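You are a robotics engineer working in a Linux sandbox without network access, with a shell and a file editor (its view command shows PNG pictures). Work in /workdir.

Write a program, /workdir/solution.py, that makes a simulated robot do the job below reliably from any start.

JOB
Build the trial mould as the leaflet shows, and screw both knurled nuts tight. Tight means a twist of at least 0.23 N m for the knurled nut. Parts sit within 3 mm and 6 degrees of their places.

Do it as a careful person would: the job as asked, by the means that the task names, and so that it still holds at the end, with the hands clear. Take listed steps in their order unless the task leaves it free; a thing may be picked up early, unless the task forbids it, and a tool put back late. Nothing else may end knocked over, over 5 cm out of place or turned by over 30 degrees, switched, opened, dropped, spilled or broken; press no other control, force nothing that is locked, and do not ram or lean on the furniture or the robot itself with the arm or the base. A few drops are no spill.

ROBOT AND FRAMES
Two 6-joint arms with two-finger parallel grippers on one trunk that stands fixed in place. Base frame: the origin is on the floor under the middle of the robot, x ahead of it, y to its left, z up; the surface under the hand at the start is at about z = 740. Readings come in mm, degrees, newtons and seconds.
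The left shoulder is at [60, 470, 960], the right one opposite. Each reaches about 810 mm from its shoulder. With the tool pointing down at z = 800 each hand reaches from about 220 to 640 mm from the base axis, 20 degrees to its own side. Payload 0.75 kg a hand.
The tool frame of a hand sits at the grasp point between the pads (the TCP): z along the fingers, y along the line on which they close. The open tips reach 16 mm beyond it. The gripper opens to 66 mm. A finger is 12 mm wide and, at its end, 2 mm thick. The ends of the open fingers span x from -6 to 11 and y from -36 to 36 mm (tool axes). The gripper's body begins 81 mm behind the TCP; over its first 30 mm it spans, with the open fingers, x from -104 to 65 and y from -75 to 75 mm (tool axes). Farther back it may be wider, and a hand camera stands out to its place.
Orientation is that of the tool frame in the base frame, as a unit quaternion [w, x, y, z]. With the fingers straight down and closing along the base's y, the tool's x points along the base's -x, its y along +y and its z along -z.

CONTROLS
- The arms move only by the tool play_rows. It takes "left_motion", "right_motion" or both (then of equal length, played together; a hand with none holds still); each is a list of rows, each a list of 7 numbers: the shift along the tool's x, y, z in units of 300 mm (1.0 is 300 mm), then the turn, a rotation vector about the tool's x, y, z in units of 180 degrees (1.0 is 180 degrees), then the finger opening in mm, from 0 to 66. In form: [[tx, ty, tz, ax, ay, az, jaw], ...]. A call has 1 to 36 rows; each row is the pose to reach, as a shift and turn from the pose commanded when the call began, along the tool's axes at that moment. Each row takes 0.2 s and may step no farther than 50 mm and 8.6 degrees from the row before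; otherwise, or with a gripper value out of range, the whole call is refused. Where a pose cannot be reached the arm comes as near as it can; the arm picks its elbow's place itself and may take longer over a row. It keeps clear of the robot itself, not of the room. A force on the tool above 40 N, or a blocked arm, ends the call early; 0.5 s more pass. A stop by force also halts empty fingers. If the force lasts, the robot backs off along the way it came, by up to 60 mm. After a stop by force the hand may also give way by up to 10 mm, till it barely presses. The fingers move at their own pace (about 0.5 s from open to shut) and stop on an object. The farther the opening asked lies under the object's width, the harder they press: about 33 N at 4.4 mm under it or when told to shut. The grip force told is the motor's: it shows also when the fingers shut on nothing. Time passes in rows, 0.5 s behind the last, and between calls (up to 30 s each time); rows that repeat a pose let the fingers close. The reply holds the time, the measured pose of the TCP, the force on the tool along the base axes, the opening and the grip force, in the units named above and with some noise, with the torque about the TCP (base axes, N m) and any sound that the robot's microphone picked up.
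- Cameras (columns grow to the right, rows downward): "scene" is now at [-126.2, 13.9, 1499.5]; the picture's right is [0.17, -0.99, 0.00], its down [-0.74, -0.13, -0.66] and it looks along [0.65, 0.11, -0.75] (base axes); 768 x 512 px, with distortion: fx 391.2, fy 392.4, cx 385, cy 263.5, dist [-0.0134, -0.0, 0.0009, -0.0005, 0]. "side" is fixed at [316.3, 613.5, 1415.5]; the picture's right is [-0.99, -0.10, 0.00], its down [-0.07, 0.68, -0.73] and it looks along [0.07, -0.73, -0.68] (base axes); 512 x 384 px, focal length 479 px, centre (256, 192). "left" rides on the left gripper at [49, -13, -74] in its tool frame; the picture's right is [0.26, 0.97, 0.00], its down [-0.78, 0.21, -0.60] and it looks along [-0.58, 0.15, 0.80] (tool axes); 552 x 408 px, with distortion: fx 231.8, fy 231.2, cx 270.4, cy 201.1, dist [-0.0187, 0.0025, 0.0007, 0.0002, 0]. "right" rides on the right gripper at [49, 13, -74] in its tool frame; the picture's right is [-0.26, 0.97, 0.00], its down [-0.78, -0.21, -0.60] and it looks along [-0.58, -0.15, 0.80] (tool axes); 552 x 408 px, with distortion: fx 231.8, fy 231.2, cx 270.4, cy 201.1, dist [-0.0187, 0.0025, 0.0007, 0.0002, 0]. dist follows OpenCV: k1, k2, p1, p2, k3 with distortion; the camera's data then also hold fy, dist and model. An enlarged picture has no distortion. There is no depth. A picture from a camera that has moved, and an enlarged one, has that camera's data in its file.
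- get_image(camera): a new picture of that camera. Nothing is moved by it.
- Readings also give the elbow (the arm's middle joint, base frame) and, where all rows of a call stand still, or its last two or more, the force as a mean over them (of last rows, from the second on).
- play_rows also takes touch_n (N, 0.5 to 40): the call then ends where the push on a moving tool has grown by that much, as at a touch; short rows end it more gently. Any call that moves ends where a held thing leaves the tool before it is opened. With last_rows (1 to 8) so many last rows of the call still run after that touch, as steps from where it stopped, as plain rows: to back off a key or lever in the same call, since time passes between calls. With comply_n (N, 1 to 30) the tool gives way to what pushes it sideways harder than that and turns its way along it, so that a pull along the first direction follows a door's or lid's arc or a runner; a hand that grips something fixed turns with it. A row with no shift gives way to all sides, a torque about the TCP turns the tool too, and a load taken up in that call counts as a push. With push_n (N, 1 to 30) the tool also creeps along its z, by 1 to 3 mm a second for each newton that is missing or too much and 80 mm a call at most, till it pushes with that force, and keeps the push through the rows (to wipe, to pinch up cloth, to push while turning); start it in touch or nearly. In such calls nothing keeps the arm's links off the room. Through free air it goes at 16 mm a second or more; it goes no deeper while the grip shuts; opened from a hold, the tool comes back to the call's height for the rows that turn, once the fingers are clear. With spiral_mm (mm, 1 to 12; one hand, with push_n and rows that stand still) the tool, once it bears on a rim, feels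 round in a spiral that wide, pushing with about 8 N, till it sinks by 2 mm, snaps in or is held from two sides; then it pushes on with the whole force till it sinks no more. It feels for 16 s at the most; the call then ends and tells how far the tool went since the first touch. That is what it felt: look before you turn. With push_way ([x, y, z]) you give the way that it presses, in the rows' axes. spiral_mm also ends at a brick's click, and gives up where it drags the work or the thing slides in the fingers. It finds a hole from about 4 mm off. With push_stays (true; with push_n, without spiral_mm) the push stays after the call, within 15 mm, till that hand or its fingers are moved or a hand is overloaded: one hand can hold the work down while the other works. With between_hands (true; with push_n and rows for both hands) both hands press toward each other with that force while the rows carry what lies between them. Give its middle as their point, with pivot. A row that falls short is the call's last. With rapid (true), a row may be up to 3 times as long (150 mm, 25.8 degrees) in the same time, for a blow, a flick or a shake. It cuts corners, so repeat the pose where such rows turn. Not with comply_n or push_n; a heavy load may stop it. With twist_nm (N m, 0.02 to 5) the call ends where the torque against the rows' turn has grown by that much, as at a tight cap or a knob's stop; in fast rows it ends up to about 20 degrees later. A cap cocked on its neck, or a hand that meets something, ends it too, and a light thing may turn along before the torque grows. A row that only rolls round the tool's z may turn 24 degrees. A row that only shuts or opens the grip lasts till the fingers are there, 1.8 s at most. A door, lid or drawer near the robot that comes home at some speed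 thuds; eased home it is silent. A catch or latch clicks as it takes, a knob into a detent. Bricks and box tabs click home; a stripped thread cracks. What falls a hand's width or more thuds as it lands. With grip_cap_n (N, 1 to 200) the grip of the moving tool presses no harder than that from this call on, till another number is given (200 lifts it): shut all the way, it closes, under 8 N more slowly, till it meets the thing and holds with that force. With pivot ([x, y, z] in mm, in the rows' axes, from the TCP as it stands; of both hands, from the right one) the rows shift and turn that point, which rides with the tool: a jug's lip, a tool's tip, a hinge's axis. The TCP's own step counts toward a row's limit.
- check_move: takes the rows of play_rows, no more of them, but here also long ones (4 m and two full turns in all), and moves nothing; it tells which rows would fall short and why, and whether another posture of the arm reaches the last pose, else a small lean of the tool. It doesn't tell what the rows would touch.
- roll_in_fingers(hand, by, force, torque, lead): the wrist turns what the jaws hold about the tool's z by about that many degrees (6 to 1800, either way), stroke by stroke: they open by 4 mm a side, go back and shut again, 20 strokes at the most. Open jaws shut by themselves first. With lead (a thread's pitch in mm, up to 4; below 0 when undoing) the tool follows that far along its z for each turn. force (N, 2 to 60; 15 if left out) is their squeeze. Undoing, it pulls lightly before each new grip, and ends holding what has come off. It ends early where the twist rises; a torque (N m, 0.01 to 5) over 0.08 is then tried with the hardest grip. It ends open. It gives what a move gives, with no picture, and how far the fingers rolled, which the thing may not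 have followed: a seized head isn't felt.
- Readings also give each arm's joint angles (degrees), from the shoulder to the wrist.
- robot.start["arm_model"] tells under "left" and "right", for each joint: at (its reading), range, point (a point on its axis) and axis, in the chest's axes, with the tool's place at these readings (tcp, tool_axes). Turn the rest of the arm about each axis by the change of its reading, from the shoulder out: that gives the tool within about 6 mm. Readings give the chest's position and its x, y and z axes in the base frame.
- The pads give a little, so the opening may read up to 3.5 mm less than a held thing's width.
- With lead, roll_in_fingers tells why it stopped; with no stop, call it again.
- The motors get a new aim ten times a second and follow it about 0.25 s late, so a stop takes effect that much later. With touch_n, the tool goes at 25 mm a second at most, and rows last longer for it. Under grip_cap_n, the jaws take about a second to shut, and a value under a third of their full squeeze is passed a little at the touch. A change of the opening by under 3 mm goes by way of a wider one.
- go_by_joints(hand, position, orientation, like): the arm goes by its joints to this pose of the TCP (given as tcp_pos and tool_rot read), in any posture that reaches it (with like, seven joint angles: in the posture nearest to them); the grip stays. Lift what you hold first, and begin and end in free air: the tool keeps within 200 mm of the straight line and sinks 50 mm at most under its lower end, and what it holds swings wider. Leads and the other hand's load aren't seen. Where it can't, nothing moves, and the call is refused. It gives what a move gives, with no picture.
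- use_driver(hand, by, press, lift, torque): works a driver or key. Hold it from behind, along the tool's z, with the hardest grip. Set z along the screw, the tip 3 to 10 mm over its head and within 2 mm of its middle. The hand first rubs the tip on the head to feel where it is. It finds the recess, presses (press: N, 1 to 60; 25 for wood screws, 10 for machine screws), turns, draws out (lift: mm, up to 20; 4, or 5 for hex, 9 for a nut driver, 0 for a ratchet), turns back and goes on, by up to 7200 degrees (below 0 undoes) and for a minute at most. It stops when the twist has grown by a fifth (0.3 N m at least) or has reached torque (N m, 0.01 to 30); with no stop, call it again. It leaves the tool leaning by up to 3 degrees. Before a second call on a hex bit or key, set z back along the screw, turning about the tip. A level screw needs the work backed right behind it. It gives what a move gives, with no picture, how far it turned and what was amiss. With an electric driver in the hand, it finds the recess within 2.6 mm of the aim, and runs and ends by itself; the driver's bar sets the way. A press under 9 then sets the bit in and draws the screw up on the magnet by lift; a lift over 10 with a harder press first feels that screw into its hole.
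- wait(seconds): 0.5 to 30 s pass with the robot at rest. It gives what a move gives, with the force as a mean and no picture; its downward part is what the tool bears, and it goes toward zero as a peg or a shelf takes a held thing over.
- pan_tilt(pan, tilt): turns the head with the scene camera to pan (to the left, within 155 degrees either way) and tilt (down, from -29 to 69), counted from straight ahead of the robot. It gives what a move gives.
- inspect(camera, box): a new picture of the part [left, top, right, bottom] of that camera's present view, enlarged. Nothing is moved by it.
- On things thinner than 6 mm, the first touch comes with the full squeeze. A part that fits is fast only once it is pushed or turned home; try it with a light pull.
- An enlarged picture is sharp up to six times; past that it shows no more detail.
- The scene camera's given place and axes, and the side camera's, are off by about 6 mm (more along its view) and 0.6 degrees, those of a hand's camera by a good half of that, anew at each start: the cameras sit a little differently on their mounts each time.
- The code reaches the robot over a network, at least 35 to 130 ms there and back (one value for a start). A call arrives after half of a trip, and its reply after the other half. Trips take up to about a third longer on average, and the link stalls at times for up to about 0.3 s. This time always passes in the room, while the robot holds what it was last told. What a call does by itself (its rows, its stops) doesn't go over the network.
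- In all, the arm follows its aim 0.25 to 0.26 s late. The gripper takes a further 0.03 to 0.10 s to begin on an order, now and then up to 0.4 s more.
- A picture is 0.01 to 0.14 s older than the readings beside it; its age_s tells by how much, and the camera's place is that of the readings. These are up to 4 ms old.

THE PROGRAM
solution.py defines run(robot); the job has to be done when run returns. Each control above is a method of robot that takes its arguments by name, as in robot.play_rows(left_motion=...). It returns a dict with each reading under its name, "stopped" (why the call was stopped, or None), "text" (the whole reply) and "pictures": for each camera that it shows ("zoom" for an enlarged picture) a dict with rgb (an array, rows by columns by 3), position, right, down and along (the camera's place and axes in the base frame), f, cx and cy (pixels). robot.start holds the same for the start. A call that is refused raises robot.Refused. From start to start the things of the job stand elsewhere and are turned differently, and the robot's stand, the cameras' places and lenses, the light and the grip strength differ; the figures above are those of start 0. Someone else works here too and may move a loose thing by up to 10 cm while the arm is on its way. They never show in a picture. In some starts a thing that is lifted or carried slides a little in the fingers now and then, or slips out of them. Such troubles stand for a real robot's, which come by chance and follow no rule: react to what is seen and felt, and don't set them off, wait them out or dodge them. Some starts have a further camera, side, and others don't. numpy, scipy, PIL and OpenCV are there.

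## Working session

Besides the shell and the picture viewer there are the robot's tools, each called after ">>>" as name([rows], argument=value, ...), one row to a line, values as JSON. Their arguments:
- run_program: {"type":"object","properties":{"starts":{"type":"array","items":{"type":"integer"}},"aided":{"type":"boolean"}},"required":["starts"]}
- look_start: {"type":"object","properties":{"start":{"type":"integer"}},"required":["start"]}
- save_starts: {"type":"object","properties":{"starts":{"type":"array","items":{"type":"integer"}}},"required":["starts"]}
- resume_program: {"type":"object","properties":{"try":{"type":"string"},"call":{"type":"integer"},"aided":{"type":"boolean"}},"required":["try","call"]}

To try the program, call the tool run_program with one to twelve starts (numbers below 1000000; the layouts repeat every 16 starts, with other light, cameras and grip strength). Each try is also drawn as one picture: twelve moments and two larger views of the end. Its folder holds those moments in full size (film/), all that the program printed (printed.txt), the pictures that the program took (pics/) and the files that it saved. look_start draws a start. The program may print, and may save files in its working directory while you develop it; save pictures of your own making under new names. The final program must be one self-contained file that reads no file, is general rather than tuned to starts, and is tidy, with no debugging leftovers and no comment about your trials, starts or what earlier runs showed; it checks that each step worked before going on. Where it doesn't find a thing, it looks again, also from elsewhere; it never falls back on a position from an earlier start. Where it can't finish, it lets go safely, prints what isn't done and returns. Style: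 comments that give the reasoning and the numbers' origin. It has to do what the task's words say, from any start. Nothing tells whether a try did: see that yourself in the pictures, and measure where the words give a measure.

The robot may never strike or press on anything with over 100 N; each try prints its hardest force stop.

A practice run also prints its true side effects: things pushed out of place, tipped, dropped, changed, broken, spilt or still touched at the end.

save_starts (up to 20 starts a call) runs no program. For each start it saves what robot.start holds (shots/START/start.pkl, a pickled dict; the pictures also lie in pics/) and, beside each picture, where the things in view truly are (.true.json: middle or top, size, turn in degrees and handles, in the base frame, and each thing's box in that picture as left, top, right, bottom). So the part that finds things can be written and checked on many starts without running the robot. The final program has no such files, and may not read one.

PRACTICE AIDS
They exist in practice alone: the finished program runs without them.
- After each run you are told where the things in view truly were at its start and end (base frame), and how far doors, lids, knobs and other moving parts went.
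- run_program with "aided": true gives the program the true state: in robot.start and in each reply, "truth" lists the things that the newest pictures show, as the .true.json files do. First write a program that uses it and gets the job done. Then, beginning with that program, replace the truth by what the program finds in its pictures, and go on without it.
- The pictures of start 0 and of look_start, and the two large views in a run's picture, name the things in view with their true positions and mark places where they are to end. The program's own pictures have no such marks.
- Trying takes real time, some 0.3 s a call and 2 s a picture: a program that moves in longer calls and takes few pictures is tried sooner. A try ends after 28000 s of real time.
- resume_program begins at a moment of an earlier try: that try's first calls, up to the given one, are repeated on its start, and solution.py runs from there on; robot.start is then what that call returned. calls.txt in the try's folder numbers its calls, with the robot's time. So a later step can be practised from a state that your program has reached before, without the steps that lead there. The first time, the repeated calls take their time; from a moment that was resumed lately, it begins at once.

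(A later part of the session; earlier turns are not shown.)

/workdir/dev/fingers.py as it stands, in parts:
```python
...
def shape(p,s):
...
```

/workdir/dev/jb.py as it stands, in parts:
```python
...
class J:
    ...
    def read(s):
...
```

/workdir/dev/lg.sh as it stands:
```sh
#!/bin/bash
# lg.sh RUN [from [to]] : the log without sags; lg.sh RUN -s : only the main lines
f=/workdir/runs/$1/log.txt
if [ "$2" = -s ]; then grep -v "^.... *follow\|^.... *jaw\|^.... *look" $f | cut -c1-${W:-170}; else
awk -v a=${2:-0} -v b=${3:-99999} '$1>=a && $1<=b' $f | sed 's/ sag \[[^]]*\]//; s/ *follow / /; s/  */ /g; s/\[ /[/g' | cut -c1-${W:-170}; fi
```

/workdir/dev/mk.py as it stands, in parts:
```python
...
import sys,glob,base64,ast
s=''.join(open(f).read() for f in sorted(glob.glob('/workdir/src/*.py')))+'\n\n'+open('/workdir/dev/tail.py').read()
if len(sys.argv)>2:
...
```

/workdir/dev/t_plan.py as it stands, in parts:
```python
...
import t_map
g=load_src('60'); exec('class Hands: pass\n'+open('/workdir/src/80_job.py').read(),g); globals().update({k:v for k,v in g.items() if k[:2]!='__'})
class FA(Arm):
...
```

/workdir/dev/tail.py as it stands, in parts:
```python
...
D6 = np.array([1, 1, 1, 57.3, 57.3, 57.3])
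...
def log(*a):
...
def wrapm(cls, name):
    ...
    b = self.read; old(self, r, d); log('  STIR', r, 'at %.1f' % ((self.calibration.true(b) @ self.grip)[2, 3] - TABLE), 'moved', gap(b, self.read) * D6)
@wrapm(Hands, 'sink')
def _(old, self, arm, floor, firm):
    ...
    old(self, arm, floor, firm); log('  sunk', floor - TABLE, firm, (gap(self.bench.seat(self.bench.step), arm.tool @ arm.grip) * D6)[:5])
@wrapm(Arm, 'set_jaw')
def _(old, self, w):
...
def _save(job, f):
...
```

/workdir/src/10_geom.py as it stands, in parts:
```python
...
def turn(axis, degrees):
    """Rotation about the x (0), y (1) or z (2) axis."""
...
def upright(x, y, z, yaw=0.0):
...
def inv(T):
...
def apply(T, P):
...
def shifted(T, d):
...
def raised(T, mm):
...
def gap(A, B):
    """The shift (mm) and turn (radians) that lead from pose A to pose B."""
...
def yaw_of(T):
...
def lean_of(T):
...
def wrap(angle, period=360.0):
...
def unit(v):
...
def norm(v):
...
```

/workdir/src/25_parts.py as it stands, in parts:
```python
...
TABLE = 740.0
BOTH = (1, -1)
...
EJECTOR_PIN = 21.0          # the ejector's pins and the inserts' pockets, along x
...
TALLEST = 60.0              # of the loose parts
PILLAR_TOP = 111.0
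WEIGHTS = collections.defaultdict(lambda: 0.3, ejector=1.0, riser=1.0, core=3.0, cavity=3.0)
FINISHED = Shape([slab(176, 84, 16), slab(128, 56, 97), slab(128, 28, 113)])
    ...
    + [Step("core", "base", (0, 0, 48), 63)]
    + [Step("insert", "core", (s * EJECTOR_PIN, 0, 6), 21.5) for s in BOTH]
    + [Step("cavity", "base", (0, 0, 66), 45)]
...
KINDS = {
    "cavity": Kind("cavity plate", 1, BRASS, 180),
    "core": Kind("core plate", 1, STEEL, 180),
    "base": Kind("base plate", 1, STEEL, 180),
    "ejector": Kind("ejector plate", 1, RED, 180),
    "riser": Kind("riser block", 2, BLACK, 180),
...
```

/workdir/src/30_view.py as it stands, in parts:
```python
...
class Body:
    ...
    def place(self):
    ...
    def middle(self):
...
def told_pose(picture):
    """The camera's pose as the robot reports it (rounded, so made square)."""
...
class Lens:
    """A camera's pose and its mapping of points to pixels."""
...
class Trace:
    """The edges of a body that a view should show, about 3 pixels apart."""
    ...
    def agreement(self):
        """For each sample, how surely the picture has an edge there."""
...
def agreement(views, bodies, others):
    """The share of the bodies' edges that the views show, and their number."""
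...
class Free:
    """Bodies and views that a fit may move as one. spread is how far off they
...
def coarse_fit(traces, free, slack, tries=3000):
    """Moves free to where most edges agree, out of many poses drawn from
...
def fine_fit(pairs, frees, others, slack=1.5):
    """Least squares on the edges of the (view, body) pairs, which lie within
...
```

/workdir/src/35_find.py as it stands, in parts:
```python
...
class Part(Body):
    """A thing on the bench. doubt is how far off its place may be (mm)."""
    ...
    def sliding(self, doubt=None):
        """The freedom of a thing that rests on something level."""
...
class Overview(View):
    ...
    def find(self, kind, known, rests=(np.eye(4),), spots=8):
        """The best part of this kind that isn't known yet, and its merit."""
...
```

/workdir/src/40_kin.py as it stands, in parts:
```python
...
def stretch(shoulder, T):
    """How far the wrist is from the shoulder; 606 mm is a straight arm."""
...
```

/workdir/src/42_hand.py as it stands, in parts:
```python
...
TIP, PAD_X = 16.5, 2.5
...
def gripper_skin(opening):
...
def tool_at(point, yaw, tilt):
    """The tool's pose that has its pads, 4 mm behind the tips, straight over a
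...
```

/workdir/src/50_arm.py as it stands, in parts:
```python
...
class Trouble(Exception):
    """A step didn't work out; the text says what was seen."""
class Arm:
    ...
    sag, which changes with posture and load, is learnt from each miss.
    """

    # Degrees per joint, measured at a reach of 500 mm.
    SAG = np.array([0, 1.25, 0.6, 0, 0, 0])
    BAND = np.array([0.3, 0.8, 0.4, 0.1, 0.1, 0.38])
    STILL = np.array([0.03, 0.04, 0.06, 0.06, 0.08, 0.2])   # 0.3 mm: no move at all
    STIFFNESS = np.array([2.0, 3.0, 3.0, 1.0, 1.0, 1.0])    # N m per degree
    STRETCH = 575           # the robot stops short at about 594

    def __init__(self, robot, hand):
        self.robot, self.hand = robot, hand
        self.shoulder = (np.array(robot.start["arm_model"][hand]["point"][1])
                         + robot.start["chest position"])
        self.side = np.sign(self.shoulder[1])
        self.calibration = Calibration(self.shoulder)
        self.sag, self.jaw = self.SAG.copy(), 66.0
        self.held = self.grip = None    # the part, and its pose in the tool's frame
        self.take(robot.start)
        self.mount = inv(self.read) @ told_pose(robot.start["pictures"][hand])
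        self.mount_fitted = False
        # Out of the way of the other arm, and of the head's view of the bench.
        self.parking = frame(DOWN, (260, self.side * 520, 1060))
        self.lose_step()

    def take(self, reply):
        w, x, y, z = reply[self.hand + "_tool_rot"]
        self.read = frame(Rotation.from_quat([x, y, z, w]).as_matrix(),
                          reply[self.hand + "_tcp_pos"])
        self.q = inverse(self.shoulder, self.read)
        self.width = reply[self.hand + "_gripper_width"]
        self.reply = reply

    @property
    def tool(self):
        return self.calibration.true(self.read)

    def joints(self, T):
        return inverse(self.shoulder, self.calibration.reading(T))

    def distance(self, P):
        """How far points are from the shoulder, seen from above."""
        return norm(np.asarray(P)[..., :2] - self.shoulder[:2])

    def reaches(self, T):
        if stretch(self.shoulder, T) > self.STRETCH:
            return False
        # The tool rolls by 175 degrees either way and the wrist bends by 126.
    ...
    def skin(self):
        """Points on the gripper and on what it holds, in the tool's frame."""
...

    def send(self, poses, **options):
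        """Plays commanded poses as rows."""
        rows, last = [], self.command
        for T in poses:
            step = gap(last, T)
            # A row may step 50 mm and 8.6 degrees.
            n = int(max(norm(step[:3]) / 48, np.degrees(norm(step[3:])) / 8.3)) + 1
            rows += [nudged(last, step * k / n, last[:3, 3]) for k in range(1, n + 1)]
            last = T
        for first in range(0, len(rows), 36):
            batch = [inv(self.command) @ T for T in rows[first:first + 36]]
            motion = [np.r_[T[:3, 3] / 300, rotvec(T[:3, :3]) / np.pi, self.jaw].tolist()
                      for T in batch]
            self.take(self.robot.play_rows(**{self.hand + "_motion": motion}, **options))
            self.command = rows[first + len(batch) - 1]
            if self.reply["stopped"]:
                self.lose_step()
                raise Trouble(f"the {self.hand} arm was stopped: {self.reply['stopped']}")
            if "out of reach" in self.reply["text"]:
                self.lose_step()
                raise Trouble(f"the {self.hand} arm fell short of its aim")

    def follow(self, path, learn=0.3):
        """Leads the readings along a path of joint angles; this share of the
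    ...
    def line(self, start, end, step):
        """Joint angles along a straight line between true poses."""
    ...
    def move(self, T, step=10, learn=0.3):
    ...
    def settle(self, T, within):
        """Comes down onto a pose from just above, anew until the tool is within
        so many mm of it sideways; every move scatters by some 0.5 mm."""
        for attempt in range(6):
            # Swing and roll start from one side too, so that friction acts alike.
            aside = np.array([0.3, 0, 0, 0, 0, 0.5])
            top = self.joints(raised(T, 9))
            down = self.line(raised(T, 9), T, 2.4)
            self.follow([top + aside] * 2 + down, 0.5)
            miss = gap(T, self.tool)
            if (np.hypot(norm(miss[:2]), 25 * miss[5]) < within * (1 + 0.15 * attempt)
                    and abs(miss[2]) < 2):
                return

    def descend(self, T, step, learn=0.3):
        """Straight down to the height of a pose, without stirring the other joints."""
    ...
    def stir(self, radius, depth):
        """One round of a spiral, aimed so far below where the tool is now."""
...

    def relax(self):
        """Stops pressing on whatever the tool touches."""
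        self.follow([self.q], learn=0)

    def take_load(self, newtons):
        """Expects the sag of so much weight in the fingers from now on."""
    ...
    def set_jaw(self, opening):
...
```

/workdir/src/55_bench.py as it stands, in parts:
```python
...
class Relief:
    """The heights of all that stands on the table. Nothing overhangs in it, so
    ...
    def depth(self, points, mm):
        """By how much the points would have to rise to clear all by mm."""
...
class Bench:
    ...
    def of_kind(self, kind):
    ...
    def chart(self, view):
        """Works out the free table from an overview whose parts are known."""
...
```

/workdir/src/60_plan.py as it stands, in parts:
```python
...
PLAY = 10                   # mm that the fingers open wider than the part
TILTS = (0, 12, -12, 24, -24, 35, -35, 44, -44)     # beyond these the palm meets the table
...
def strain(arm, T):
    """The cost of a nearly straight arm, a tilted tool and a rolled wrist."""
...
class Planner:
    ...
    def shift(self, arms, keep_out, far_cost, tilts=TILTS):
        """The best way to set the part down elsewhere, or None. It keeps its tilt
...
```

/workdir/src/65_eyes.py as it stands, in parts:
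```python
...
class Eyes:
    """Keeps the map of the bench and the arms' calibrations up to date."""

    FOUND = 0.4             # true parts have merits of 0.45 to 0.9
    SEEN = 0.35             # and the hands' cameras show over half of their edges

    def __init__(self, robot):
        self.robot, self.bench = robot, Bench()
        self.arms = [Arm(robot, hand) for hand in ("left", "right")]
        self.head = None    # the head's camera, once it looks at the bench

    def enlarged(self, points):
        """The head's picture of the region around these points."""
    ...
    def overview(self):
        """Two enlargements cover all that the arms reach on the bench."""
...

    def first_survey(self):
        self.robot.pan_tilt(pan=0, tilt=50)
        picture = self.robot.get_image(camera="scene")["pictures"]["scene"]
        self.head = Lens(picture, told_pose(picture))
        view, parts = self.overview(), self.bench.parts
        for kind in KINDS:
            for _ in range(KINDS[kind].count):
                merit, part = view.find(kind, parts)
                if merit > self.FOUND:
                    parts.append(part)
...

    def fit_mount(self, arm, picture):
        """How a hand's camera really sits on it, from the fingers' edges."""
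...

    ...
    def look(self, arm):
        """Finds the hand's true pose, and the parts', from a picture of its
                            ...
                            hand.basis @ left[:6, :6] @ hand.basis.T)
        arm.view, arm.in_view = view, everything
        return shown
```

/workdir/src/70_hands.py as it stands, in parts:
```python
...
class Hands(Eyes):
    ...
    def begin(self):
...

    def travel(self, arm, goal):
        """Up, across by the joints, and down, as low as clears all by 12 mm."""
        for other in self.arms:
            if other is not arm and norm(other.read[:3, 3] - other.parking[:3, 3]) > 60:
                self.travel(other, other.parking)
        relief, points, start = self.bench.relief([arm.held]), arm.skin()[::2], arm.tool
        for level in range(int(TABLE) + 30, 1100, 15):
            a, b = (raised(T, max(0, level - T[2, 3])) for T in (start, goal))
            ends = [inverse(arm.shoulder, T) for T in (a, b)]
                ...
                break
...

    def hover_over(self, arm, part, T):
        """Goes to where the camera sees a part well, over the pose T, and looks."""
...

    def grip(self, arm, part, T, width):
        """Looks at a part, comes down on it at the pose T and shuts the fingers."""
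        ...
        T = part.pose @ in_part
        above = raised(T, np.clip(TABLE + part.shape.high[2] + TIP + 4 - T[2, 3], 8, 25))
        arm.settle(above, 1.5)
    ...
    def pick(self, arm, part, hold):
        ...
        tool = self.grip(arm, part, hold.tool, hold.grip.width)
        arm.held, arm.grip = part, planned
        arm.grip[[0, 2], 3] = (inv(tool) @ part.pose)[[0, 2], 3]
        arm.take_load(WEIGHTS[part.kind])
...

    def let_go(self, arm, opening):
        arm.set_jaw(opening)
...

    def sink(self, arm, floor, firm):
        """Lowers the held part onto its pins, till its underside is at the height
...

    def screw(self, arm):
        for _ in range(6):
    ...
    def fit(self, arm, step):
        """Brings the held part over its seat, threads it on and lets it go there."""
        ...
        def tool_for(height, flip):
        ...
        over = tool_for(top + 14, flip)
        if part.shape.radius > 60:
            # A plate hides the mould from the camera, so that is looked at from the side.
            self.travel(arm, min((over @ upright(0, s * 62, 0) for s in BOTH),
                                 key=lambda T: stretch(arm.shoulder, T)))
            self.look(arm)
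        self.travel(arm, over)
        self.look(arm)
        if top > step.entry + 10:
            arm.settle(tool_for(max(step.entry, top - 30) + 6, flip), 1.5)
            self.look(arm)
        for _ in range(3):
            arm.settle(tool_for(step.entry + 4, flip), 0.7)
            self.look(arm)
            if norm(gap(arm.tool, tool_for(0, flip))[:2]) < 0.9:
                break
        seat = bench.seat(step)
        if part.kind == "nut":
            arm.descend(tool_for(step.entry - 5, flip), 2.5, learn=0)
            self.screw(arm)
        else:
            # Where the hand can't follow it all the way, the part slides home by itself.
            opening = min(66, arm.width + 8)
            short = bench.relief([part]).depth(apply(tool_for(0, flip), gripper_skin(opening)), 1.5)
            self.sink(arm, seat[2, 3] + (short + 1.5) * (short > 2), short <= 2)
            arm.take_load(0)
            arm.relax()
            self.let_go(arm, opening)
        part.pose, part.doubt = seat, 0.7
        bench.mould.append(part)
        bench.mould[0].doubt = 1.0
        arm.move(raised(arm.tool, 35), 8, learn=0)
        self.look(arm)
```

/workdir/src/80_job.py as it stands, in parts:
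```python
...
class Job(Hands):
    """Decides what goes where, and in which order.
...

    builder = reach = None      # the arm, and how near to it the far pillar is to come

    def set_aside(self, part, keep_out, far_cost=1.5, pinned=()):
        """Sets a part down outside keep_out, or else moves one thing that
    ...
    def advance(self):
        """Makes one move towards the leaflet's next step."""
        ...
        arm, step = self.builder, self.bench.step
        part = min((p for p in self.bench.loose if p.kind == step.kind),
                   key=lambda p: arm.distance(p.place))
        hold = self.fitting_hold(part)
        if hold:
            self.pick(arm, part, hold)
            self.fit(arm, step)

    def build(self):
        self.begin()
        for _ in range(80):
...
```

>>> run_program(starts=[1,3,4], aided=true)

```text
start 1: the program ran to its end; ended at 572 s after 346 calls; force stops 0; side effects: tm cover is still touched; picture: runs/016_start1/film.png
truly, at the start (base frame, mm): mould base plate middle [510.0, 38.0, 796.0], turned -72.0 degrees; ejector plate middle [323.0, 302.0, 770.0], turned 130.0 degrees; core plate middle [427.0, 258.0, 749.0], turned -98.0 degrees; cavity plate middle [533.0, 228.0, 750.0], turned -77.0 degrees; riser block middle [335.0, 182.0, 756.0], turned -68.0 degrees; return spring middle [292.0, -154.0, 750.0], turned -139.0 degrees; copper insert middle [395.0, -85.0, 750.0], turned -109.0 degrees; guide bush middle [599.0, -209.0, 753.0], turned 84.0 degrees; riser block middle [332.0, -217.0, 756.0], turned 30.0 degrees; return spring middle [388.0, 94.0, 750.0], turned 145.0 degrees; copper insert middle [484.0, -192.0, 750.0], turned -46.0 degrees; guide bush middle [281.0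, 73.0, 753.0], turned 140.0 degrees; sprue bush middle [345.0, 63.0, 755.0], turned -110.0 degrees; locating ring middle [294.0, -57.0, 745.0], turned 23.0 degrees; knurled nut middle [463.0, -91.0, 748.0], turned -7.0 degrees; knurled nut middle [336.0, 9.0, 748.0], turned 16.0 degrees
truly, at the end (base frame, mm): mould base plate middle [453.0, 169.0, 796.0], turned -74.0 degrees; ejector plate middle [452.0, 169.0, 786.0], turned 107.0 degrees; core plate middle [453.0, 169.0, 797.0], turned -74.0 degrees; cavity plate middle [454.0, 169.0, 826.0], turned -74.0 degrees; riser block middle [438.0, 217.0, 772.0], turned -74.0 degrees; return spring middle [468.0, 173.0, 778.0], turned -90.0 degrees; copper insert middle [448.0, 189.0, 806.0], turned 106.0 degrees; guide bush middle [599.0, -209.0, 753.0], turned 84.0 degrees; riser block middle [466.0, 122.0, 772.0], turned -74.0 degrees; return spring middle [437.0, 165.0, 778.0], turned 71.0 degrees; copper insert middle [459.0, 149.0, 806.0], turned -74.0 degrees; guide bush middle [288.0, 222.0, 753.0], turned 140.0 degrees; sprue bush middle [345.0, 63.0, 755.0], turned -110.0 degrees; locating ring middle [294.0, -57.0, 745.0], turned 23.0 degrees; knurled nut middle [463.0, -91.0, 748.0], turned -7.0 degrees; knurled nut middle [336.0, 9.0, 748.0], turned 16.0 degrees
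Trouble('the cavity plate stuck 10.1 mm short')
346 calls 56 pics cpu 64

start 3: the program ran to its end; ended at 389 s after 228 calls; force stops 0; side effects: none; picture: runs/016_start3/film.png
truly, at the start (base frame, mm): mould base plate middle [528.0, -23.0, 796.0], turned -92.0 degrees; ejector plate middle [360.0, 188.0, 770.0], turned 62.0 degrees; core plate middle [485.0, 167.0, 749.0], turned 97.0 degrees; cavity plate middle [591.0, 155.0, 750.0], turned -91.0 degrees; riser block middle [383.0, 92.0, 756.0], turned -36.0 degrees; return spring middle [574.0, -205.0, 750.0], turned -173.0 degrees; copper insert middle [328.0, 21.0, 750.0], turned 152.0 degrees; guide bush middle [383.0, -274.0, 753.0], turned 15.0 degrees; riser block middle [328.0, -105.0, 756.0], turned 0.0 degrees; return spring middle [512.0, -180.0, 750.0], turned -173.0 degrees; copper insert middle [472.0, -229.0, 750.0], turned -139.0 degrees; guide bush middle [381.0, 32.0, 753.0], turned -91.0 degrees; sprue bush middle [612.0, -90.0, 755.0], turned 122.0 degrees; locating ring middle [357.0, -195.0, 745.0], turned 113.0 degrees; knurled nut middle [436.0, -298.0, 748.0], turned 134.0 degrees; knurled nut middle [568.0, -153.0, 748.0], turned -99.0 degrees
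truly, at the end (base frame, mm): mould base plate middle [469.0, -203.0, 796.0], turned -105.0 degrees; ejector plate middle [469.0, -203.0, 786.0], turned 75.0 degrees; core plate middle [485.0, 167.0, 749.0], turned 97.0 degrees; cavity plate middle [591.0, 155.0, 750.0], turned -91.0 degrees; riser block middle [383.0, 92.0, 756.0], turned -36.0 degrees; return spring middle [485.0, -207.0, 778.0], turned -88.0 degrees; copper insert middle [331.0, 101.0, 750.0], turned 150.0 degrees; guide bush middle [376.0, -79.0, 753.0], turned -15.0 degrees; riser block middle [329.0, -86.0, 756.0], turned 2.0 degrees; return spring middle [454.0, -199.0, 778.0], turned -117.0 degrees; copper insert middle [390.0, -135.0, 750.0], turned -120.0 degrees; guide bush middle [381.0, 32.0, 753.0], turned -91.0 degrees; sprue bush middle [612.0, -90.0, 755.0], turned 122.0 degrees; locating ring middle [357.0, -195.0, 745.0], turned 113.0 degrees; knurled nut middle [329.0, -9.0, 748.0], turned 165.0 degrees; knurled nut middle [355.0, -244.0, 748.0], turned -67.0 degrees
Trouble('the right arm was stopped: stopped in row 8 (right hand): the held thing left the tool; the commanded pose is now the measured one')
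228 calls 34 pics cpu 51

start 4: the program ran to its end; ended at 152 s after 87 calls; force stops 0; side effects: none; picture: runs/016_start4/film.png
truly, at the start (base frame, mm): mould base plate middle [490.0, 25.0, 796.0], turned -90.0 degrees; ejector plate middle [288.0, 217.0, 770.0], turned 49.0 degrees; core plate middle [426.0, 198.0, 749.0], turned -71.0 degrees; cavity plate middle [530.0, 195.0, 750.0], turned -95.0 degrees; riser block middle [326.0, -215.0, 756.0], turned 79.0 degrees; return spring middle [305.0, -155.0, 750.0], turned 24.0 degrees; copper insert middle [321.0, -45.0, 750.0], turned 51.0 degrees; guide bush middle [383.0, 64.0, 753.0], turned 99.0 degrees; riser block middle [328.0, 116.0, 756.0], turned -101.0 degrees; return spring middle [379.0, -71.0, 750.0], turned -45.0 degrees; copper insert middle [278.0, 54.0, 750.0], turned 14.0 degrees; guide bush middle [308.0, -269.0, 753.0], turned 122.0 degrees; sprue bush middle [566.0, 17.0, 755.0], turned -16.0 degrees; locating ring middle [476.0, -230.0, 745.0], turned 76.0 degrees; knurled nut middle [537.0, -145.0, 748.0], turned -47.0 degrees; knurled nut middle [481.0, -104.0, 748.0], turned -11.0 degrees
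truly, at the end (base frame, mm): mould base plate middle [412.0, -163.0, 796.0], turned -105.0 degrees; ejector plate middle [331.0, 185.0, 770.0], turned 46.0 degrees; core plate middle [426.0, 198.0, 749.0], turned -71.0 degrees; cavity plate middle [530.0, 195.0, 750.0], turned -95.0 degrees; riser block middle [298.0, -98.0, 756.0], turned 58.0 degrees; return spring middle [305.0, -155.0, 750.0], turned 24.0 degrees; copper insert middle [321.0, -45.0, 750.0], turned 51.0 degrees; guide bush middle [383.0, 64.0, 753.0], turned 99.0 degrees; riser block middle [328.0, 116.0, 756.0], turned -101.0 degrees; return spring middle [379.0, -71.0, 750.0], turned -45.0 degrees; copper insert middle [278.0, 54.0, 750.0], turned 14.0 degrees; guide bush middle [308.0, -269.0, 753.0], turned 122.0 degrees; sprue bush middle [566.0, 17.0, 755.0], turned -16.0 degrees; locating ring middle [304.0, -206.0, 745.0], turned 106.0 degrees; knurled nut middle [537.0, -145.0, 748.0], turned -47.0 degrees; knurled nut middle [507.0, -200.0, 748.0], turned 18.0 degrees
Trouble("the ejector plate isn't where it was")
87 calls 12 pics cpu 27
```

```bash
cd /workdir; dev/lg.sh 016_start1 -s; dev/lg.sh 016_start1 326 | cut -c1-150; dev/lg.sh 016_start3 -s | tail -22;  dev/lg.sh 016_start3 220
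```

```text
   8 CARRY bush to [290. 220.]
   8 PICK left bush tilt 0 at [287.4  65.9 774. ]
  21 CARRY core to [280.  50.]
  21 PICK left core tilt 0 at [429.6 251.  759.5]
  33 TOW base 19 steps to [455.9 167.8] 110
  54 PICK left ejector tilt 0 at [328.  295.1 759.5]
  60 FIT left ejector
  67   sink ejector off [ 0.4 -0.6 31.5  0.3  0.2]
  69   sunk 30.287920575048474 False [ 0.3 -0.2 13.8  0.5  0.3]
  73 PICK left spring tilt 0 at [395.   89.2 766.5]
  79 FIT left spring
  87   sink spring off [ 0.3  0.2 20.5 -0.8  1.3]
  88   sunk 39.56400179214961 False [ 0.2  0.  11.1 -0.6  1.3]
  92 CARRY spring to [260. -30.]
  92 PICK right spring tilt 0 at [ 300.2 -157.5  766.5]
 106 PICK left spring tilt 0 at [258.8 -34.  766.5]
 115 FIT left spring
 126   sink spring off [ 0.3 -0.8 21.6  0.1 -0. ]
 127   sunk 42.17214649464961 False [ 0.4 -1.2 15.6  0.1 -0. ]
 131 PICK left riser tilt 0 at [340.  175.1 775.5]
 137 FIT left riser
 141   sink riser off [-0.1  0.2 97.2  0.1  0. ]
 152   sunk 16.0 True [-0.8  0.4 -0.3  0.1  0. ]
 156 CARRY riser to [360. 120.]
 156 PICK right riser tilt 35 at [ 347.7 -218.   774.5]
 170 PICK left riser tilt 0 at [355.4 116.9 775.5]
 180 FIT left riser
 189   sink riser off [-0.3  0.5 98.  -0.2 -0. ]
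 201   sunk 16.0 True [ 0.2 -0.2 -0.1 -1.   0.7]
 205 PICK left core tilt 0 at [281.8  49.4 759.5]
 211 FIT left core
 221   sink core off [-0.7  0.5 66.1 -0.   0.2]
 229   sunk 48.0 True [ 0.5 -0.1  0.6 -0.   0.1]
 233 CARRY insert to [290.  20.]
 233 PICK right insert tilt 0 at [402.1 -87.4 769.5]
 247 PICK left insert tilt 0 at [290.5  20.8 769.5]
 256 FIT left insert
 267   sink insert off [ 0.3 -0.8 26.6 -0.5  0.1]
 271   sunk 54.0 True [ 0.5 -0.5  1.6 -0.3 -0. ]
 275 CARRY insert to [290.  20.]
 275 PICK right insert tilt 0 at [ 492.5 -198.4  769.5]
 288 PICK left insert tilt 0 at [291.5  19.  769.5]
 296 FIT left insert
 303   sink insert off [-0.1  0.1 24.4  0.1  0.5]
 307   STIR 2.5 at 64.8 moved [-0.5  0.   0.1 -0.2 -0.3 -0.3]
 308   sunk 57.72678228897928 False [ 0.3 -0.4  4.  -0.2  0.2]
 312 PICK left cavity tilt 0 at [537.3 222.3 759.5]
 318 FIT left cavity
 331   sink cavity off [-0.2  0.3 49.8 -0.2  0. ]
 337   STIR 2.5 at 76.4 moved [ 0.1 -0.1  0.2 -0.4 -0.3 -0.2]
 339   STIR 3.7 at 76.0 moved [-0.3  0.1  0.4 -0.4 -0.4 -0.3]
 341   STIR 4.9 at 76.1 moved [-0.6  0.2  0.4 -0.5 -0.5 -0.1]
 343   STIR 6.1 at 76.1 moved [-0.3  0.2  0.3 -0.7 -0.3  0.1]
 345   STIR 7.3 at 76.0 moved [-0.8 -0.1  0.4 -0.6 -0.4 -0.4]
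 346 CRASH sink:1693 < fit:1740 < advance:1850 < build:1857 < run:1861 < run:1955 Trouble('the cavity plate stuck 10.1 mm short')
 326 l 6 to [455. 163. 872.] miss [1.3 -1. -0.4 0.1 0.4 -0. ] F [-0.8 1.8 -0.6] w 55.9
 327 l 6 to [454. 165. 874.] miss [0.7 0.9 1.1 -0. -0.1 -0. ] F [1.6 0.3 0.3] w 55.9
 328 look l innov [0.1 -0.1 -0.1 0. -0. -0. ] grip [0. -0. -0. 0.1 0. 0. ] held 0.89/325 nu62/21 bu78/33 sp73/46
 329 l 6 to [452. 163. 873.] miss [-1.3 -1.5 0.6 -0. -0.1 -0. ] F [0.5 0.4 -1.7] w 55.9
 330 l 6 to [453. 165. 873.] miss [-0.1 0.3 0.7 -0.1 -0. -0. ] F [0.4 0. -0.3] w 55.9
 331 look l innov [-0.1 0. 0.1 -0. 0. 0. ] grip [0. -0. -0. 0. -0. -0.] held 0.89/325 nu64/24 bu76/32 sp75/46
 331 sink cavity off [-0.2 0.3 49.8 -0.2 0. ]
 332 l 4 to [454. 165. 864.] miss [0.3 -0. -0.5 -0. 0.2 0. ] F [0.4 -1.1 -0.9] w 55.9
 333 l 4 to [454. 164. 855.] miss [0.3 -0.2 -0.1 0. -0.2 0. ] F [0.6 0.2 -1.1] w 55.9
 334 l 4 to [455. 164. 845.] miss [0.8 -0.8 -0.5 0. -0. 0. ] F [0.6 -0.4 -0.2] w 55.9
 335 l 4 to [455. 164. 836.] miss [-0. 0.2 -0.1 -0. 0.1 0. ] F [1.1 -0.2 -0.7] w 55.9
 336 l 4 to [455. 164. 834.] miss [0.4 -0.2 6.9 -0.1 -0.2 0. ] F [-3. 2.4 7.8] w 55.9
 337 l 10 to [455. 164. 834.] miss [0.1 -2.6 6.2 -0.4 -0.3 -0.1] F [5.2 -5.4 -0.2] w 55.9
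 337 STIR 2.5 at 76.4 moved [0.1 -0.1 0.2 -0.4 -0.3 -0.2]
 338 l 4 to [455. 164. 834.] miss [0.3 0.2 8.5 -0.2 -0.3 0.2] F [-6.6 4.6 11.2] w 55.9
 339 l 10 to [455. 164. 834.] miss [-0.3 -3.6 6.4 -0.4 -0.4 -0.3] F [4.7 -4.6 1.4] w 55.9
 339 STIR 3.7 at 76.0 moved [-0.3 0.1 0.4 -0.4 -0.4 -0.3]
 340 l 4 to [455. 164. 834.] miss [0.1 0.1 8.7 -0.2 -0.3 0.1] F [-0.9 1. 12.6] w 55.9
 341 l 10 to [455. 164. 834.] miss [-0.6 -4.7 6.4 -0.5 -0.5 -0.1] F [5.7 -6.2 -1.1] w 55.9
 341 STIR 4.9 at 76.1 moved [-0.6 0.2 0.4 -0.5 -0.5 -0.1]
 342 l 4 to [455. 164. 834.] miss [0.2 0.2 8.7 -0.2 -0.1 0.1] F [-5.2 4. 10.8] w 55.9
 343 l 10 to [454. 165. 834.] miss [-0.3 -6. 6.3 -0.7 -0.3 0.2] F [6. -5. -0.3] w 55.9
 343 STIR 6.1 at 76.1 moved [-0.3 0.2 0.3 -0.7 -0.3 0.1]
 344 l 4 to [455. 165. 834.] miss [0.2 0.2 8.7 -0.1 -0.2 0. ] F [-4.7 3.9 13.1] w 55.9
 345 l 10 to [454. 165. 834.] miss [-0.9 -7.5 6.4 -0.6 -0.4 -0.4] F [5.9 -6.3 0.2] w 55.9
 345 STIR 7.3 at 76.0 moved [-0.8 -0.1 0.4 -0.6 -0.4 -0.4]
 346 l 4 to [454. 165. 834.] miss [0.5 -0. 8.7 -0.2 -0.1 0.1] F [-4.5 4. 13.1] w 55.9
 346 CRASH sink:1693 < fit:1740 < advance:1850 < build:1857 < run:1861 < run:1955 Trouble('the cavity plate stuck 10.1 mm short')
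 121 CARRY ejector to [340.   0.]
 121 PICK left ejector tilt 0 at [368.8 184.3 759.5]
 133 PICK right ejector tilt 0 at [337.3   3.2 759.5]
 142 FIT right ejector
 149   sink ejector off [ 0.2  0.4 32.6  0.1 -0.1]
 151   sunk 29.674304652730825 False [-0.6 -0.1 14.1  0.   0. ]
 155 PICK right spring tilt 0 at [ 429.3 -106.4  766.5]
 161 FIT right spring
 170   sink spring off [ 0.9  1.2 19.1  1.7 -0.8]
 172   sunk 28.0 True [ 0.3  1.2  1.2  1.6 -0.6]
 176 CARRY spring to [380. -30.]
 176 PICK right spring tilt 12 at [ 583.  -208.8  767.9]
 187 PICK right spring tilt 0 at [377.3 -25.5 766.5]
 194 FIT right spring
 202   sink spring off [-0.  -0.3 20.9  0.4 -0.1]
 204   sunk 32.78868358205568 False [ 0.8  0.3  5.6  0.5 -0.1]
 208 CARRY nut to [340. -10.]
 208 PICK right nut tilt 0 at [ 332.2 -155.3  764.5]
 221 PICK right riser tilt 0 at [ 339.6 -106.7  775.5]
 227 FIT right riser
 228 play_rows {} STOP stopped in row 8 (right hand): the held thing left the tool; the commanded pose is now the measured one | right joints allow a turn about the tool'
 228 CRASH send:1013 < follow:1026 < travel:1575 < fit:1722 < advance:1850 < build:1857 < run:1861 < run:1955 Trouble('the right arm was stopped: stopped in row 8 (right 
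 220 jaw 37.6 -> 37.7 0.1 moved [0.7 0.8 -0.5 0. -0.1 0. ]
 221 r 3 to [334. -12. 781.] miss [-0.3 -0.2 -1.8 -0.4 0.3 -0. ] F [-0.2 1.4 -3.4] w 37.7
 221 PICK right riser tilt 0 at [339.6 -106.7 775.5]
 222 r 7 to [333. -110. 801.] miss [0.9 -0.3 0.8 0.3 -0.1 -0.1] F [1.4 0.6 2. ] w 65.6
 223 look r innov [-0.2 -0. -0. -0.2 -0.2 -0. ] grip BA84/176 EJ86/117 ri84/219 ri85/49 bl84/86 in66/136 nu69/127 nu72/47 bu77/94 SP81/36 SP80/29 sp58/58
 224 r 6 to [333. -109. 791.] miss [-0.2 0.4 -0.8 -0. 0.2 0. ] F [-0.2 1. 2.1] w 65.6
 225 r 5 to [333. -109. 775.] miss [0.1 0.4 0.1 0. -0.1 0. ] F [0.6 0.6 1.9] w 65.6
 226 jaw 44 -> 56.0 30.4 moved [0.1 -0.1 -0.2 0. 0. 0. ]
 227 r 5 to [332. -110. 797.] miss [-0.8 -0.9 -2.4 -0.4 0.3 0.1] F [0.2 -0.2 -6.9] w 56.0
 227 FIT right riser
 228 play_rows {} STOP stopped in row 8 (right hand): the held thing left the tool; the commanded pose is now the measured one | right joints allow a turn about the tool'
 228 r 12 to [342. -108. 919.] miss [-140.1 46.6 20.1 -2.2 -0.6 -70. ] F [4.8 7.4 -1.1] w 43.6
 228 CRASH send:1013 < follow:1026 < travel:1575 < fit:1722 < advance:1850 < build:1857 < run:1861 < run:1955 Trouble('the right arm was stopped: stopped in row 8 (right 
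```

```bash
cd /workdir; python - <<'E'
p='src/25_parts.py'; s=open(p).read()
s=s.replace('(s * EJECTOR_PIN, 0, 6), 21.5)','(s * EJECTOR_PIN, 0, 8), 19.5)').replace('riser=1.0, core=3.0, cavity=3.0','riser=3.0, core=3.3, cavity=3.3')
open(p,'w').write(s)

p='src/50_arm.py'; s=open(p).read()
s=s.replace('''            self.take(self.robot.play_rows(**{self.hand + "_motion": motion}, **options))
''','''            self.take(self.robot.play_rows(**{self.hand + "_motion": motion}))
''').replace("def send(self, poses, **options):","def send(self, poses):")
s=s.replace('''    def relax(self):''','''    def peck(self, T, lift, depth):
        """Lifts the tool, brings it over the pose T and aims so far below that."""
        top = self.joints(raised(T, lift))
        self.follow([self.joints(raised(self.tool, lift)), top + self.ASIDE, top + self.ASIDE]
                    + self.line(raised(T, lift), raised(T, -depth), 2.4), learn=0)

    def relax(self):''')
s=s.replace('''            # Swing and roll start from one side too, so that friction acts alike.
            aside = np.array([0.3, 0, 0, 0, 0, 0.5])
''','').replace("[top + aside] * 2","[top + self.ASIDE] * 2")
s=s.replace('''    STRETCH = 575 ''','''    # Swing and roll come from one side to a fine pose, so that friction acts alike.
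    ASIDE = np.array([0.3, 0, 0, 0, 0, 0.5])
    STRETCH = 575 ''')
s=s.replace('''        self.width = reply[self.hand + "_gripper_width"]
''','''        self.width = reply[self.hand + "_gripper_width"]
        self.squeezes = reply[self.hand + "_gripper_force"] > 8
''')
s=s.replace("self.sag, self.jaw = self.SAG.copy(), 66.0","self.sag, self.free_sag, self.jaw = self.SAG.copy(), None, 66.0")
open(p,'w').write(s)

p='src/55_bench.py'; s=open(p).read()
s=s.replace('''    @property
    def step(self):''','''    @property
    def lacking(self):
        """The kind of each part whose place isn't known."""
        return [kind for kind in KINDS for _ in range(KINDS[kind].count - len(self.of_kind(kind)))]

    @property
    def step(self):''')
open(p,'w').write(s)

p='src/65_eyes.py'; s=open(p).read()
a=s.index("    def first_survey(self):"); b=s.index("    def fit_mount(")
s=s[:a]+'''    def find_lacking(self, view, hiding=()):
        for kind in self.bench.lacking:
            merit, part = view.find(kind, self.bench.parts + self.mirages + list(hiding))
            if merit > self.FOUND:
                part.doubt = 2.0
                self.bench.parts.append(part)

    def first_survey(self):
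        self.robot.pan_tilt(pan=0, tilt=50)
        picture = self.robot.get_image(camera="scene")["pictures"]["scene"]
        self.head = Lens(picture, told_pose(picture))
        view, parts = self.overview(), self.bench.parts
        self.find_lacking(view)
        # The parts' sizes and heights show how the camera really stands.
        camera = Free([view], view.eye, np.array([6, 6, 8, 0.5, 0.5, 0.5]))
        for _ in range(2):
            fine_fit([(view, p) for p in parts], [camera] + [p.sliding(15) for p in parts], parts, 1)
        for part in parts:
            part.doubt = 1.0
        self.head.pose = view.pose
        self.bench.mould = self.bench.of_kind("base")
        self.bench.chart(view)

    def check_parts(self, view):
        """Forgets the parts that an overview shows to be gone."""
        bench = self.bench
        for part in bench.mould[:1] + [p for p in bench.parts if p not in bench.mould]:
            group = bench.mould if part in bench.mould else [part]
            slide = part.sliding(max(part.doubt, 1.5))
            slide.members = group
            coarse_fit([Trace(view, p, bench.parts) for p in group], slide, 1, 1500)
            fine_fit([(view, p) for p in group], [slide], bench.parts, 1)
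            part.doubt = 1.0
            share, count = agreement([view], group, bench.parts)
            # What the mould hides is left to the hands' cameras.
            if share < self.SEEN and count > 0.5 * len(Trace(view, part, [])) and group == [part]:
                bench.parts.remove(part)
        bench.mould = bench.mould if len(bench.mould) > 1 else bench.of_kind("base")

    def height_on_pins(self, view, others):
        """How high over its seat the next part is seen, and how well."""
        step, best = self.bench.step, (0.0, None)
        for height in np.arange(0, step.entry + 4, 4):
            part = Part(step.kind, raised(self.bench.seat(step), height))
            free = Free([part], part.middle, np.array([0.7, 0.7, 2.5, 1, 1, 1]))
            fine_fit([(view, part)], [free], others, 1.5)
            share, count = agreement([view], [part], others)
            # A few edges could be anything's.
            best = max(best, (share * count / (count + 10), part), key=lambda b: b[0])
        return best

'''+s[b:]
s=s.replace('''        self.head = None    # the head's camera, once it looks at the bench
''','''        self.head = None    # the head's camera, once it looks at the bench
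        self.mirages = []   # what was taken for a part, but wasn't one
''')
s=s.replace('''        arm.view, arm.in_view = view, everything
        return shown''','''        arm.view, arm.in_view = view, everything
        return shown''')
open(p,'w').write(s)

p='src/70_hands.py'; s=open(p).read()
s=s.replace('''        for level in range(int(TABLE) + 30, 1100, 15):
''','''        # An empty hand goes over all loose parts, as they may have been moved.
        for level in range(int(TABLE + (30 if arm.held else TALLEST + TIP + 12)), 1100, 15):
''')
a=s.index("    def hover_over("); b=s.index("    def grip(")
s=s[:a]+'''    def inspect_from(self, arm, T):
        """Goes to a pose and looks. Parts that should show and don't are forgotten."""
        if not arm.calibration.samples:
            # Before its first look a hand may be 15 mm and 6 degrees off.
            first = tool_at(np.array([400, 130 * arm.side, TABLE + 160]), -45 * arm.side, 0)
            self.travel(arm, first)
            self.look(arm)
        self.travel(arm, T)
        shown = self.look(arm)
        for part, (share, count) in shown.items():
            if share < self.GONE and count >= 40 and part in self.bench.loose:
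                self.bench.parts.remove(part)
        return shown

    def hover_over(self, arm, part, T):
        """Goes to where the camera sees a part well, over the pose T, and looks."""
        top = apply(part.pose, part.shape.corners)[:, 2].max()
        rise = max(25, self.bench.relief().depth(apply(T, arm.skin()), 8) + 5,
                   top + 12 + TIP - T[2, 3])
        known = len(self.bench.parts)
        share, _ = self.inspect_from(arm, raised(T, rise)).get(part, (0, 0))
        if share < self.SEEN and part in self.bench.loose:
            self.bench.parts.remove(part)
        if share < self.SEEN or len(self.bench.parts) < known:
            raise Trouble(f"not where it was: {', '.join(self.bench.lacking) or part.name}")

'''+s[b:]
s=s.replace("np.clip(TABLE + part.shape.high[2] + TIP + 4 - T[2, 3], 8, 25)","np.clip(part.place[2] + part.shape.high[2] + TIP + 4 - T[2, 3], 8, 25)")
s=s.replace('''        arm.held, arm.grip = part, planned
''','''        arm.held, arm.grip, arm.taken_from = part, planned, part.pose
''')
a=s.index("    def let_go("); b=s.index("    def sink(")
s=s[:a]+'''    def let_go(self, arm):
        arm.set_jaw(arm.width + PLAY)
        arm.held = None

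    def set_down(self, arm, pose):
        """Puts the held part on the table."""
        part = arm.held
        self.travel(arm, raised(pose, 14) @ inv(arm.grip))
        arm.descend(raised(pose, 4) @ inv(arm.grip), 4)
        arm.take_load(0)
        arm.descend(raised(pose, -1.5) @ inv(arm.grip), 2.5, learn=0)
        pose = arm.tool @ arm.grip
        self.let_go(arm)
        yaw = yaw_of(pose) if KINDS[part.kind].period else 0
        part.pose, part.doubt = upright(pose[0, 3], pose[1, 3], TABLE, yaw), 2.0
        arm.move(raised(arm.tool, 30), 8, learn=0)

    def carry(self, part, shift):
        self.pick(shift.arm, part, shift.hold)
        self.set_down(shift.arm, shift.pose)

    def pillar_hold(self, part, tow):
        """The tool's pose, in the base's frame, for pulling it by a pillar."""
        arm, relief = tow.arm, self.bench.relief([part])
        own, points = Relief(self.bench.foreign * 0, [part]), gripper_skin(30)
        hitch, best = apply(part.pose, (tow.hitch, 0, 0)), (np.inf, None)
        way = unit(apply(tow.poses[-1], (tow.hitch, 0, 0)) - hitch)
        for height, tilt, yaw in itertools.product((26, 40, 55), TILTS, range(0, 360, 10)):
            # The pillar creeps along the pads, so it is best pulled square to them,
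            # and held 8 mm farther from the tips than other things.
            T = tool_at(hitch + (0, 0, height), yaw, tilt) @ upright(0, 0, 8)
            poses = [pose @ inv(part.pose) @ T for pose in [part.pose] + tow.poses[::-3]]
            cost = strain(arm, T) + height / 25 + 2 * (1 - abs(way @ T[:3, 1]))
            if (cost < best[0] and all(map(arm.reaches, poses + [raised(T, 90)]))
                    and own.depth(apply(T, points), 3) <= 0
                    and all(relief.depth(apply(P, points), 8) <= 0 for P in poses)):
                best = cost, inv(part.pose) @ T
        if best[1] is None:
            raise Trouble(f"there is no way to take hold of the {part.name}")
        return best[1]

    def tow(self, part, tow):
        """Pulls the base along by a pillar, with a fresh grip every 80 mm."""
        arm, in_part = tow.arm, self.pillar_hold(part, tow)
        arm.jaw = 30.0
        self.hover_over(arm, part, part.pose @ in_part)
        arm.settle(raised(part.pose @ in_part, 20), 2)
        for poses in np.array_split(tow.poses, (len(tow.poses) + 9) // 10):
            arm.move(part.pose @ in_part, 6)
            arm.set_jaw(0)
            if not 7 < arm.width < 12:
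                raise Trouble(f"the fingers shut to {arm.width:.0f} mm on a pillar")
            # The drag of some 13 N holds the soft arm back, and is learnt as sag.
            arm.take_load(1)
            for pose in list(poses[1::2]) + [poses[-1]] * 2:
                arm.move(pose @ in_part, 5, learn=0.8)
                end = arm.tool @ inv(in_part)
                self.bench.move(part, upright(end[0, 3], end[1, 3], TABLE, yaw_of(end)), 10)
            arm.take_load(0)
            arm.relax()
            arm.set_jaw(30)
            self.look(arm)
        arm.move(raised(arm.tool, 100), 12, learn=0)
        part.doubt = max(part.doubt, 2)
        self.look(arm)

'''+s[b:]
a=s.index("    def sink("); b=s.index("    def screw(")
s=s[:a]+'''    def sink(self, arm, home, short):
        """Lowers the held part onto its pins, till the tool is so many mm short of
        the pose home; with none, till the part is felt to rest there.

        The arm yields about 0.7 N a millimetre, so steps of 9 mm press no harder
        than 7 N. A part that stalls on a chamfer is stirred in. One on a flat rim
        doesn't slide, so it is set down anew, ever farther from the middle.
        """
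        def left():
            return arm.tool[2, 3] - home[2, 3] - short

        misses, rim = 0, np.inf
        while True:
            before = left()
            step = min(9, before + (4 if short == 0 else 0))
            arm.descend(raised(arm.tool, -step), 2.5, learn=0)
            if before - left() < 0.5 * step and left() > 1.8:
                misses, rim = (misses + 1, rim) if left() > rim - 2.5 else (0, left())
                if misses > 24:
                    raise Trouble(f"the {arm.held.name} stuck {left():.1f} mm short")
                if misses:
                    # A sunflower's pattern covers a disc evenly at any count.
                    x, y, _ = turn(2, 137.5 * misses) @ (0.45 * np.sqrt(misses - 1), 0, 0)
                    spot = shifted(home, (x, y, rim + short))
                    arm.peck(spot @ upright(0, 0, 0, 0.4 * np.sin(misses)), 4, 5)
                if left() > rim - 2.5:
                    arm.stir(5, 4)
            elif left() <= 1.8:
                return

'''+s[b:]
a=s.index("        if part.shape.radius > 60:"); 
s=s[:a]+'''        if part.shape.radius > 60:
            # A plate hides the mould from the camera, so that is looked at from the side.
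            self.inspect_from(arm, min((over @ upright(0, s * 62, 0) for s in BOTH),
                                       key=lambda T: stretch(arm.shoulder, T)))
            arm.move(over)
            self.look(arm)
        else:
            self.inspect_from(arm, over)
        if top > step.entry + 10:
            arm.settle(tool_for(max(step.entry, top - 30) + 6, flip), 1.5)
            self.look(arm)
        for _ in range(3):
            arm.settle(tool_for(step.entry + 4, flip), 0.7)
            self.look(arm)
            if norm(gap(arm.tool, tool_for(0, flip))[:2]) < 0.9:
                break
        home = tool_for(0, flip)
        if part.kind == "nut":
            arm.descend(raised(home, step.entry - 5), 2.5, learn=0)
            self.screw(arm)
        else:
            # Where the hand can't follow it all the way, the part is let go at least
            # 8 mm down its pins, and slides home by itself.
            short = bench.relief([part]).depth(apply(home, gripper_skin(arm.width + PLAY)), 1.5)
            self.sink(arm, home, min(short + 1.5, step.entry - 8) if short > 2 else 0)
            arm.take_load(0)
            arm.relax()
            self.let_go(arm)
        bench.parts.remove(part)
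        bench.mould[0].doubt = 1.0
        arm.move(raised(arm.tool, 35), 8, learn=0)
        if not self.check_seat(arm):
            raise Trouble(f"the {part.name} isn't seen on its seat")

    def check_seat(self, arm):
        """Looks whether the leaflet's next part is home, and notes it if it is
        there or on its way there."""
        bench = self.bench
        self.look(arm)
        share, part = self.height_on_pins(arm.view, arm.in_view)
        if share < self.SEEN:
            return False
        bench.parts.append(part)
        seat = bench.seat(bench.step)
        if part.place[2] - seat[2, 3] > 3:
            return False
        part.pose, part.doubt = seat, 0.7
        bench.mould.append(part)
        return True
'''
open(p,'w').write(s)

p='src/65_eyes.py'; s=open(p).read()
s=s.replace('''    SEEN = 0.35 ''','''    GONE = 0.2              # bare table agrees with a part's edges by some 0.1
    SEEN = 0.35 ''')
open(p,'w').write(s)

p='src/80_job.py'; s=open(p).read()
a=s.index("    def build(self):")
s=s[:a]+'''    def clear_hands(self):
        """Puts back what a hand still holds, lets go, and parks both arms."""
        for arm in self.arms:
            if arm.held and arm.squeezes and arm.width > arm.jaw + 4:
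                self.set_down(arm, arm.taken_from)
            elif arm.held:
                self.bench.parts.remove(arm.held)
            arm.take_load(0)
            if arm.held or arm.squeezes:
                self.let_go(arm)
        for arm in sorted(self.arms, key=lambda arm: -arm.read[0, 3]):
            self.park(arm)

    def survey(self):
        """Finds out anew where everything is, with the head and then from above."""
        bench = self.bench
        self.clear_hands()
        view = self.overview()
        self.check_parts(view)
        if self.fitting and bench.step.kind in bench.lacking:
            seat = bench.seat(bench.step)
            self.builder.jaw = 66.0
            self.travel(self.builder, tool_at(np.r_[seat[:2, 3], TABLE + 125],
                                              wrap(yaw_of(seat), 180), 0))
            self.check_seat(self.builder)
        self.fitting = False
        self.find_lacking(view)

    def build(self):
        self.begin()
        troubles, unsure = 0, False
        for _ in range(100):
            try:
                if unsure or self.bench.lacking:
                    self.survey()
                unsure = False
                if self.bench.step is None:
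                    break
                self.advance()
            except Trouble as trouble:
                print(trouble)
                troubles, unsure = troubles + 1, True
                if troubles > 4:
                    break
        self.clear_hands()


def run(robot):
    Job(robot).build()
'''
s=s.replace('''            self.pick(arm, part, hold)
            self.fit(arm, step)
''','''            self.pick(arm, part, hold)
            self.fitting = True
            self.fit(arm, step)
            self.fitting = False
''')
s=s.replace('''how near to it the far pillar is to come
''','''how near to it the far pillar is to come
    fitting = False             # whether a part is on its way to the mould
''')
s=s.replace('''        part = min((p for p in self.bench.loose if p.kind == step.kind),
                   key=lambda p: arm.distance(p.place))
''','''        part = min((p for p in self.bench.loose if p.kind == step.kind),
                   key=lambda p: arm.distance(p.place), default=None)
        if part is None:
            raise Trouble(f"no {KINDS[step.kind].name} is to be found")
''')
open(p,'w').write(s)

p='src/70_hands.py'; s=open(p).read()
s=s.replace('''    def travel(self, arm, goal):''','''    def park(self, arm):
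        if norm(arm.read[:3, 3] - arm.parking[:3, 3]) > 60:
            self.travel(arm, arm.parking)

    def travel(self, arm, goal):''')
s=s.replace('''        for other in self.arms:
            if other is not arm and norm(other.read[:3, 3] - other.parking[:3, 3]) > 60:
                self.travel(other, other.parking)
''','''        if goal is not arm.parking:
            self.park(next(other for other in self.arms if other is not arm))
''')
open(p,'w').write(s)

p='dev/tail.py'; s=open(p).read()
a=s.index("@wrapm(Hands, 'sink')"); b=s.index("@wrapm(Arm, 'set_jaw')")
s=s[:a]+'''@wrapm(Arm, 'peck')
def _(old, self, T, *a):
    old(self, T, *a); log('  PECK off', (gap(T, self.tool) * D6))
@wrapm(Hands, 'sink')
def _(old, self, arm, home, short):
    a = (gap(home, arm.tool) * D6)[:3]
    old(self, arm, home, short); log('  sunk', arm.held.kind, 'from', a, 'short %.1f' % short, (gap(home, arm.tool) * D6))
@wrapm(Eyes, 'height_on_pins')
def _(old, self, *a):
    share, part = old(self, *a); log('  on pins %.2f' % share, part and gap(self.bench.seat(self.bench.step), part.pose) * D6); return share, part
@wrapm(Overview, 'find')
def _(old, self, kind, *a, **k):
    m, p = old(self, kind, *a, **k)
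    if len(REC) + OFFSET > 8 or m < 0.45: log('  find', kind, '%.2f' % m, p and p.place, p and round(lean_of(p.pose)))
    return m, p
@wrapm(Job, 'survey')
def _(old, self):
    _save(self, 's%04d.z' % (len(REC) + OFFSET)); log('SURVEY', self.bench.lacking); old(self); log('  surveyed', self.bench.lacking)
_print = print
def print(*a):
    log('PRINT', *a); _print(*[str(x)[:110] for x in a])
'''+s[b:]
open(p,'w').write(s)
E
python dev/mk.py 016_start1 312
```

```text
(no output)
```

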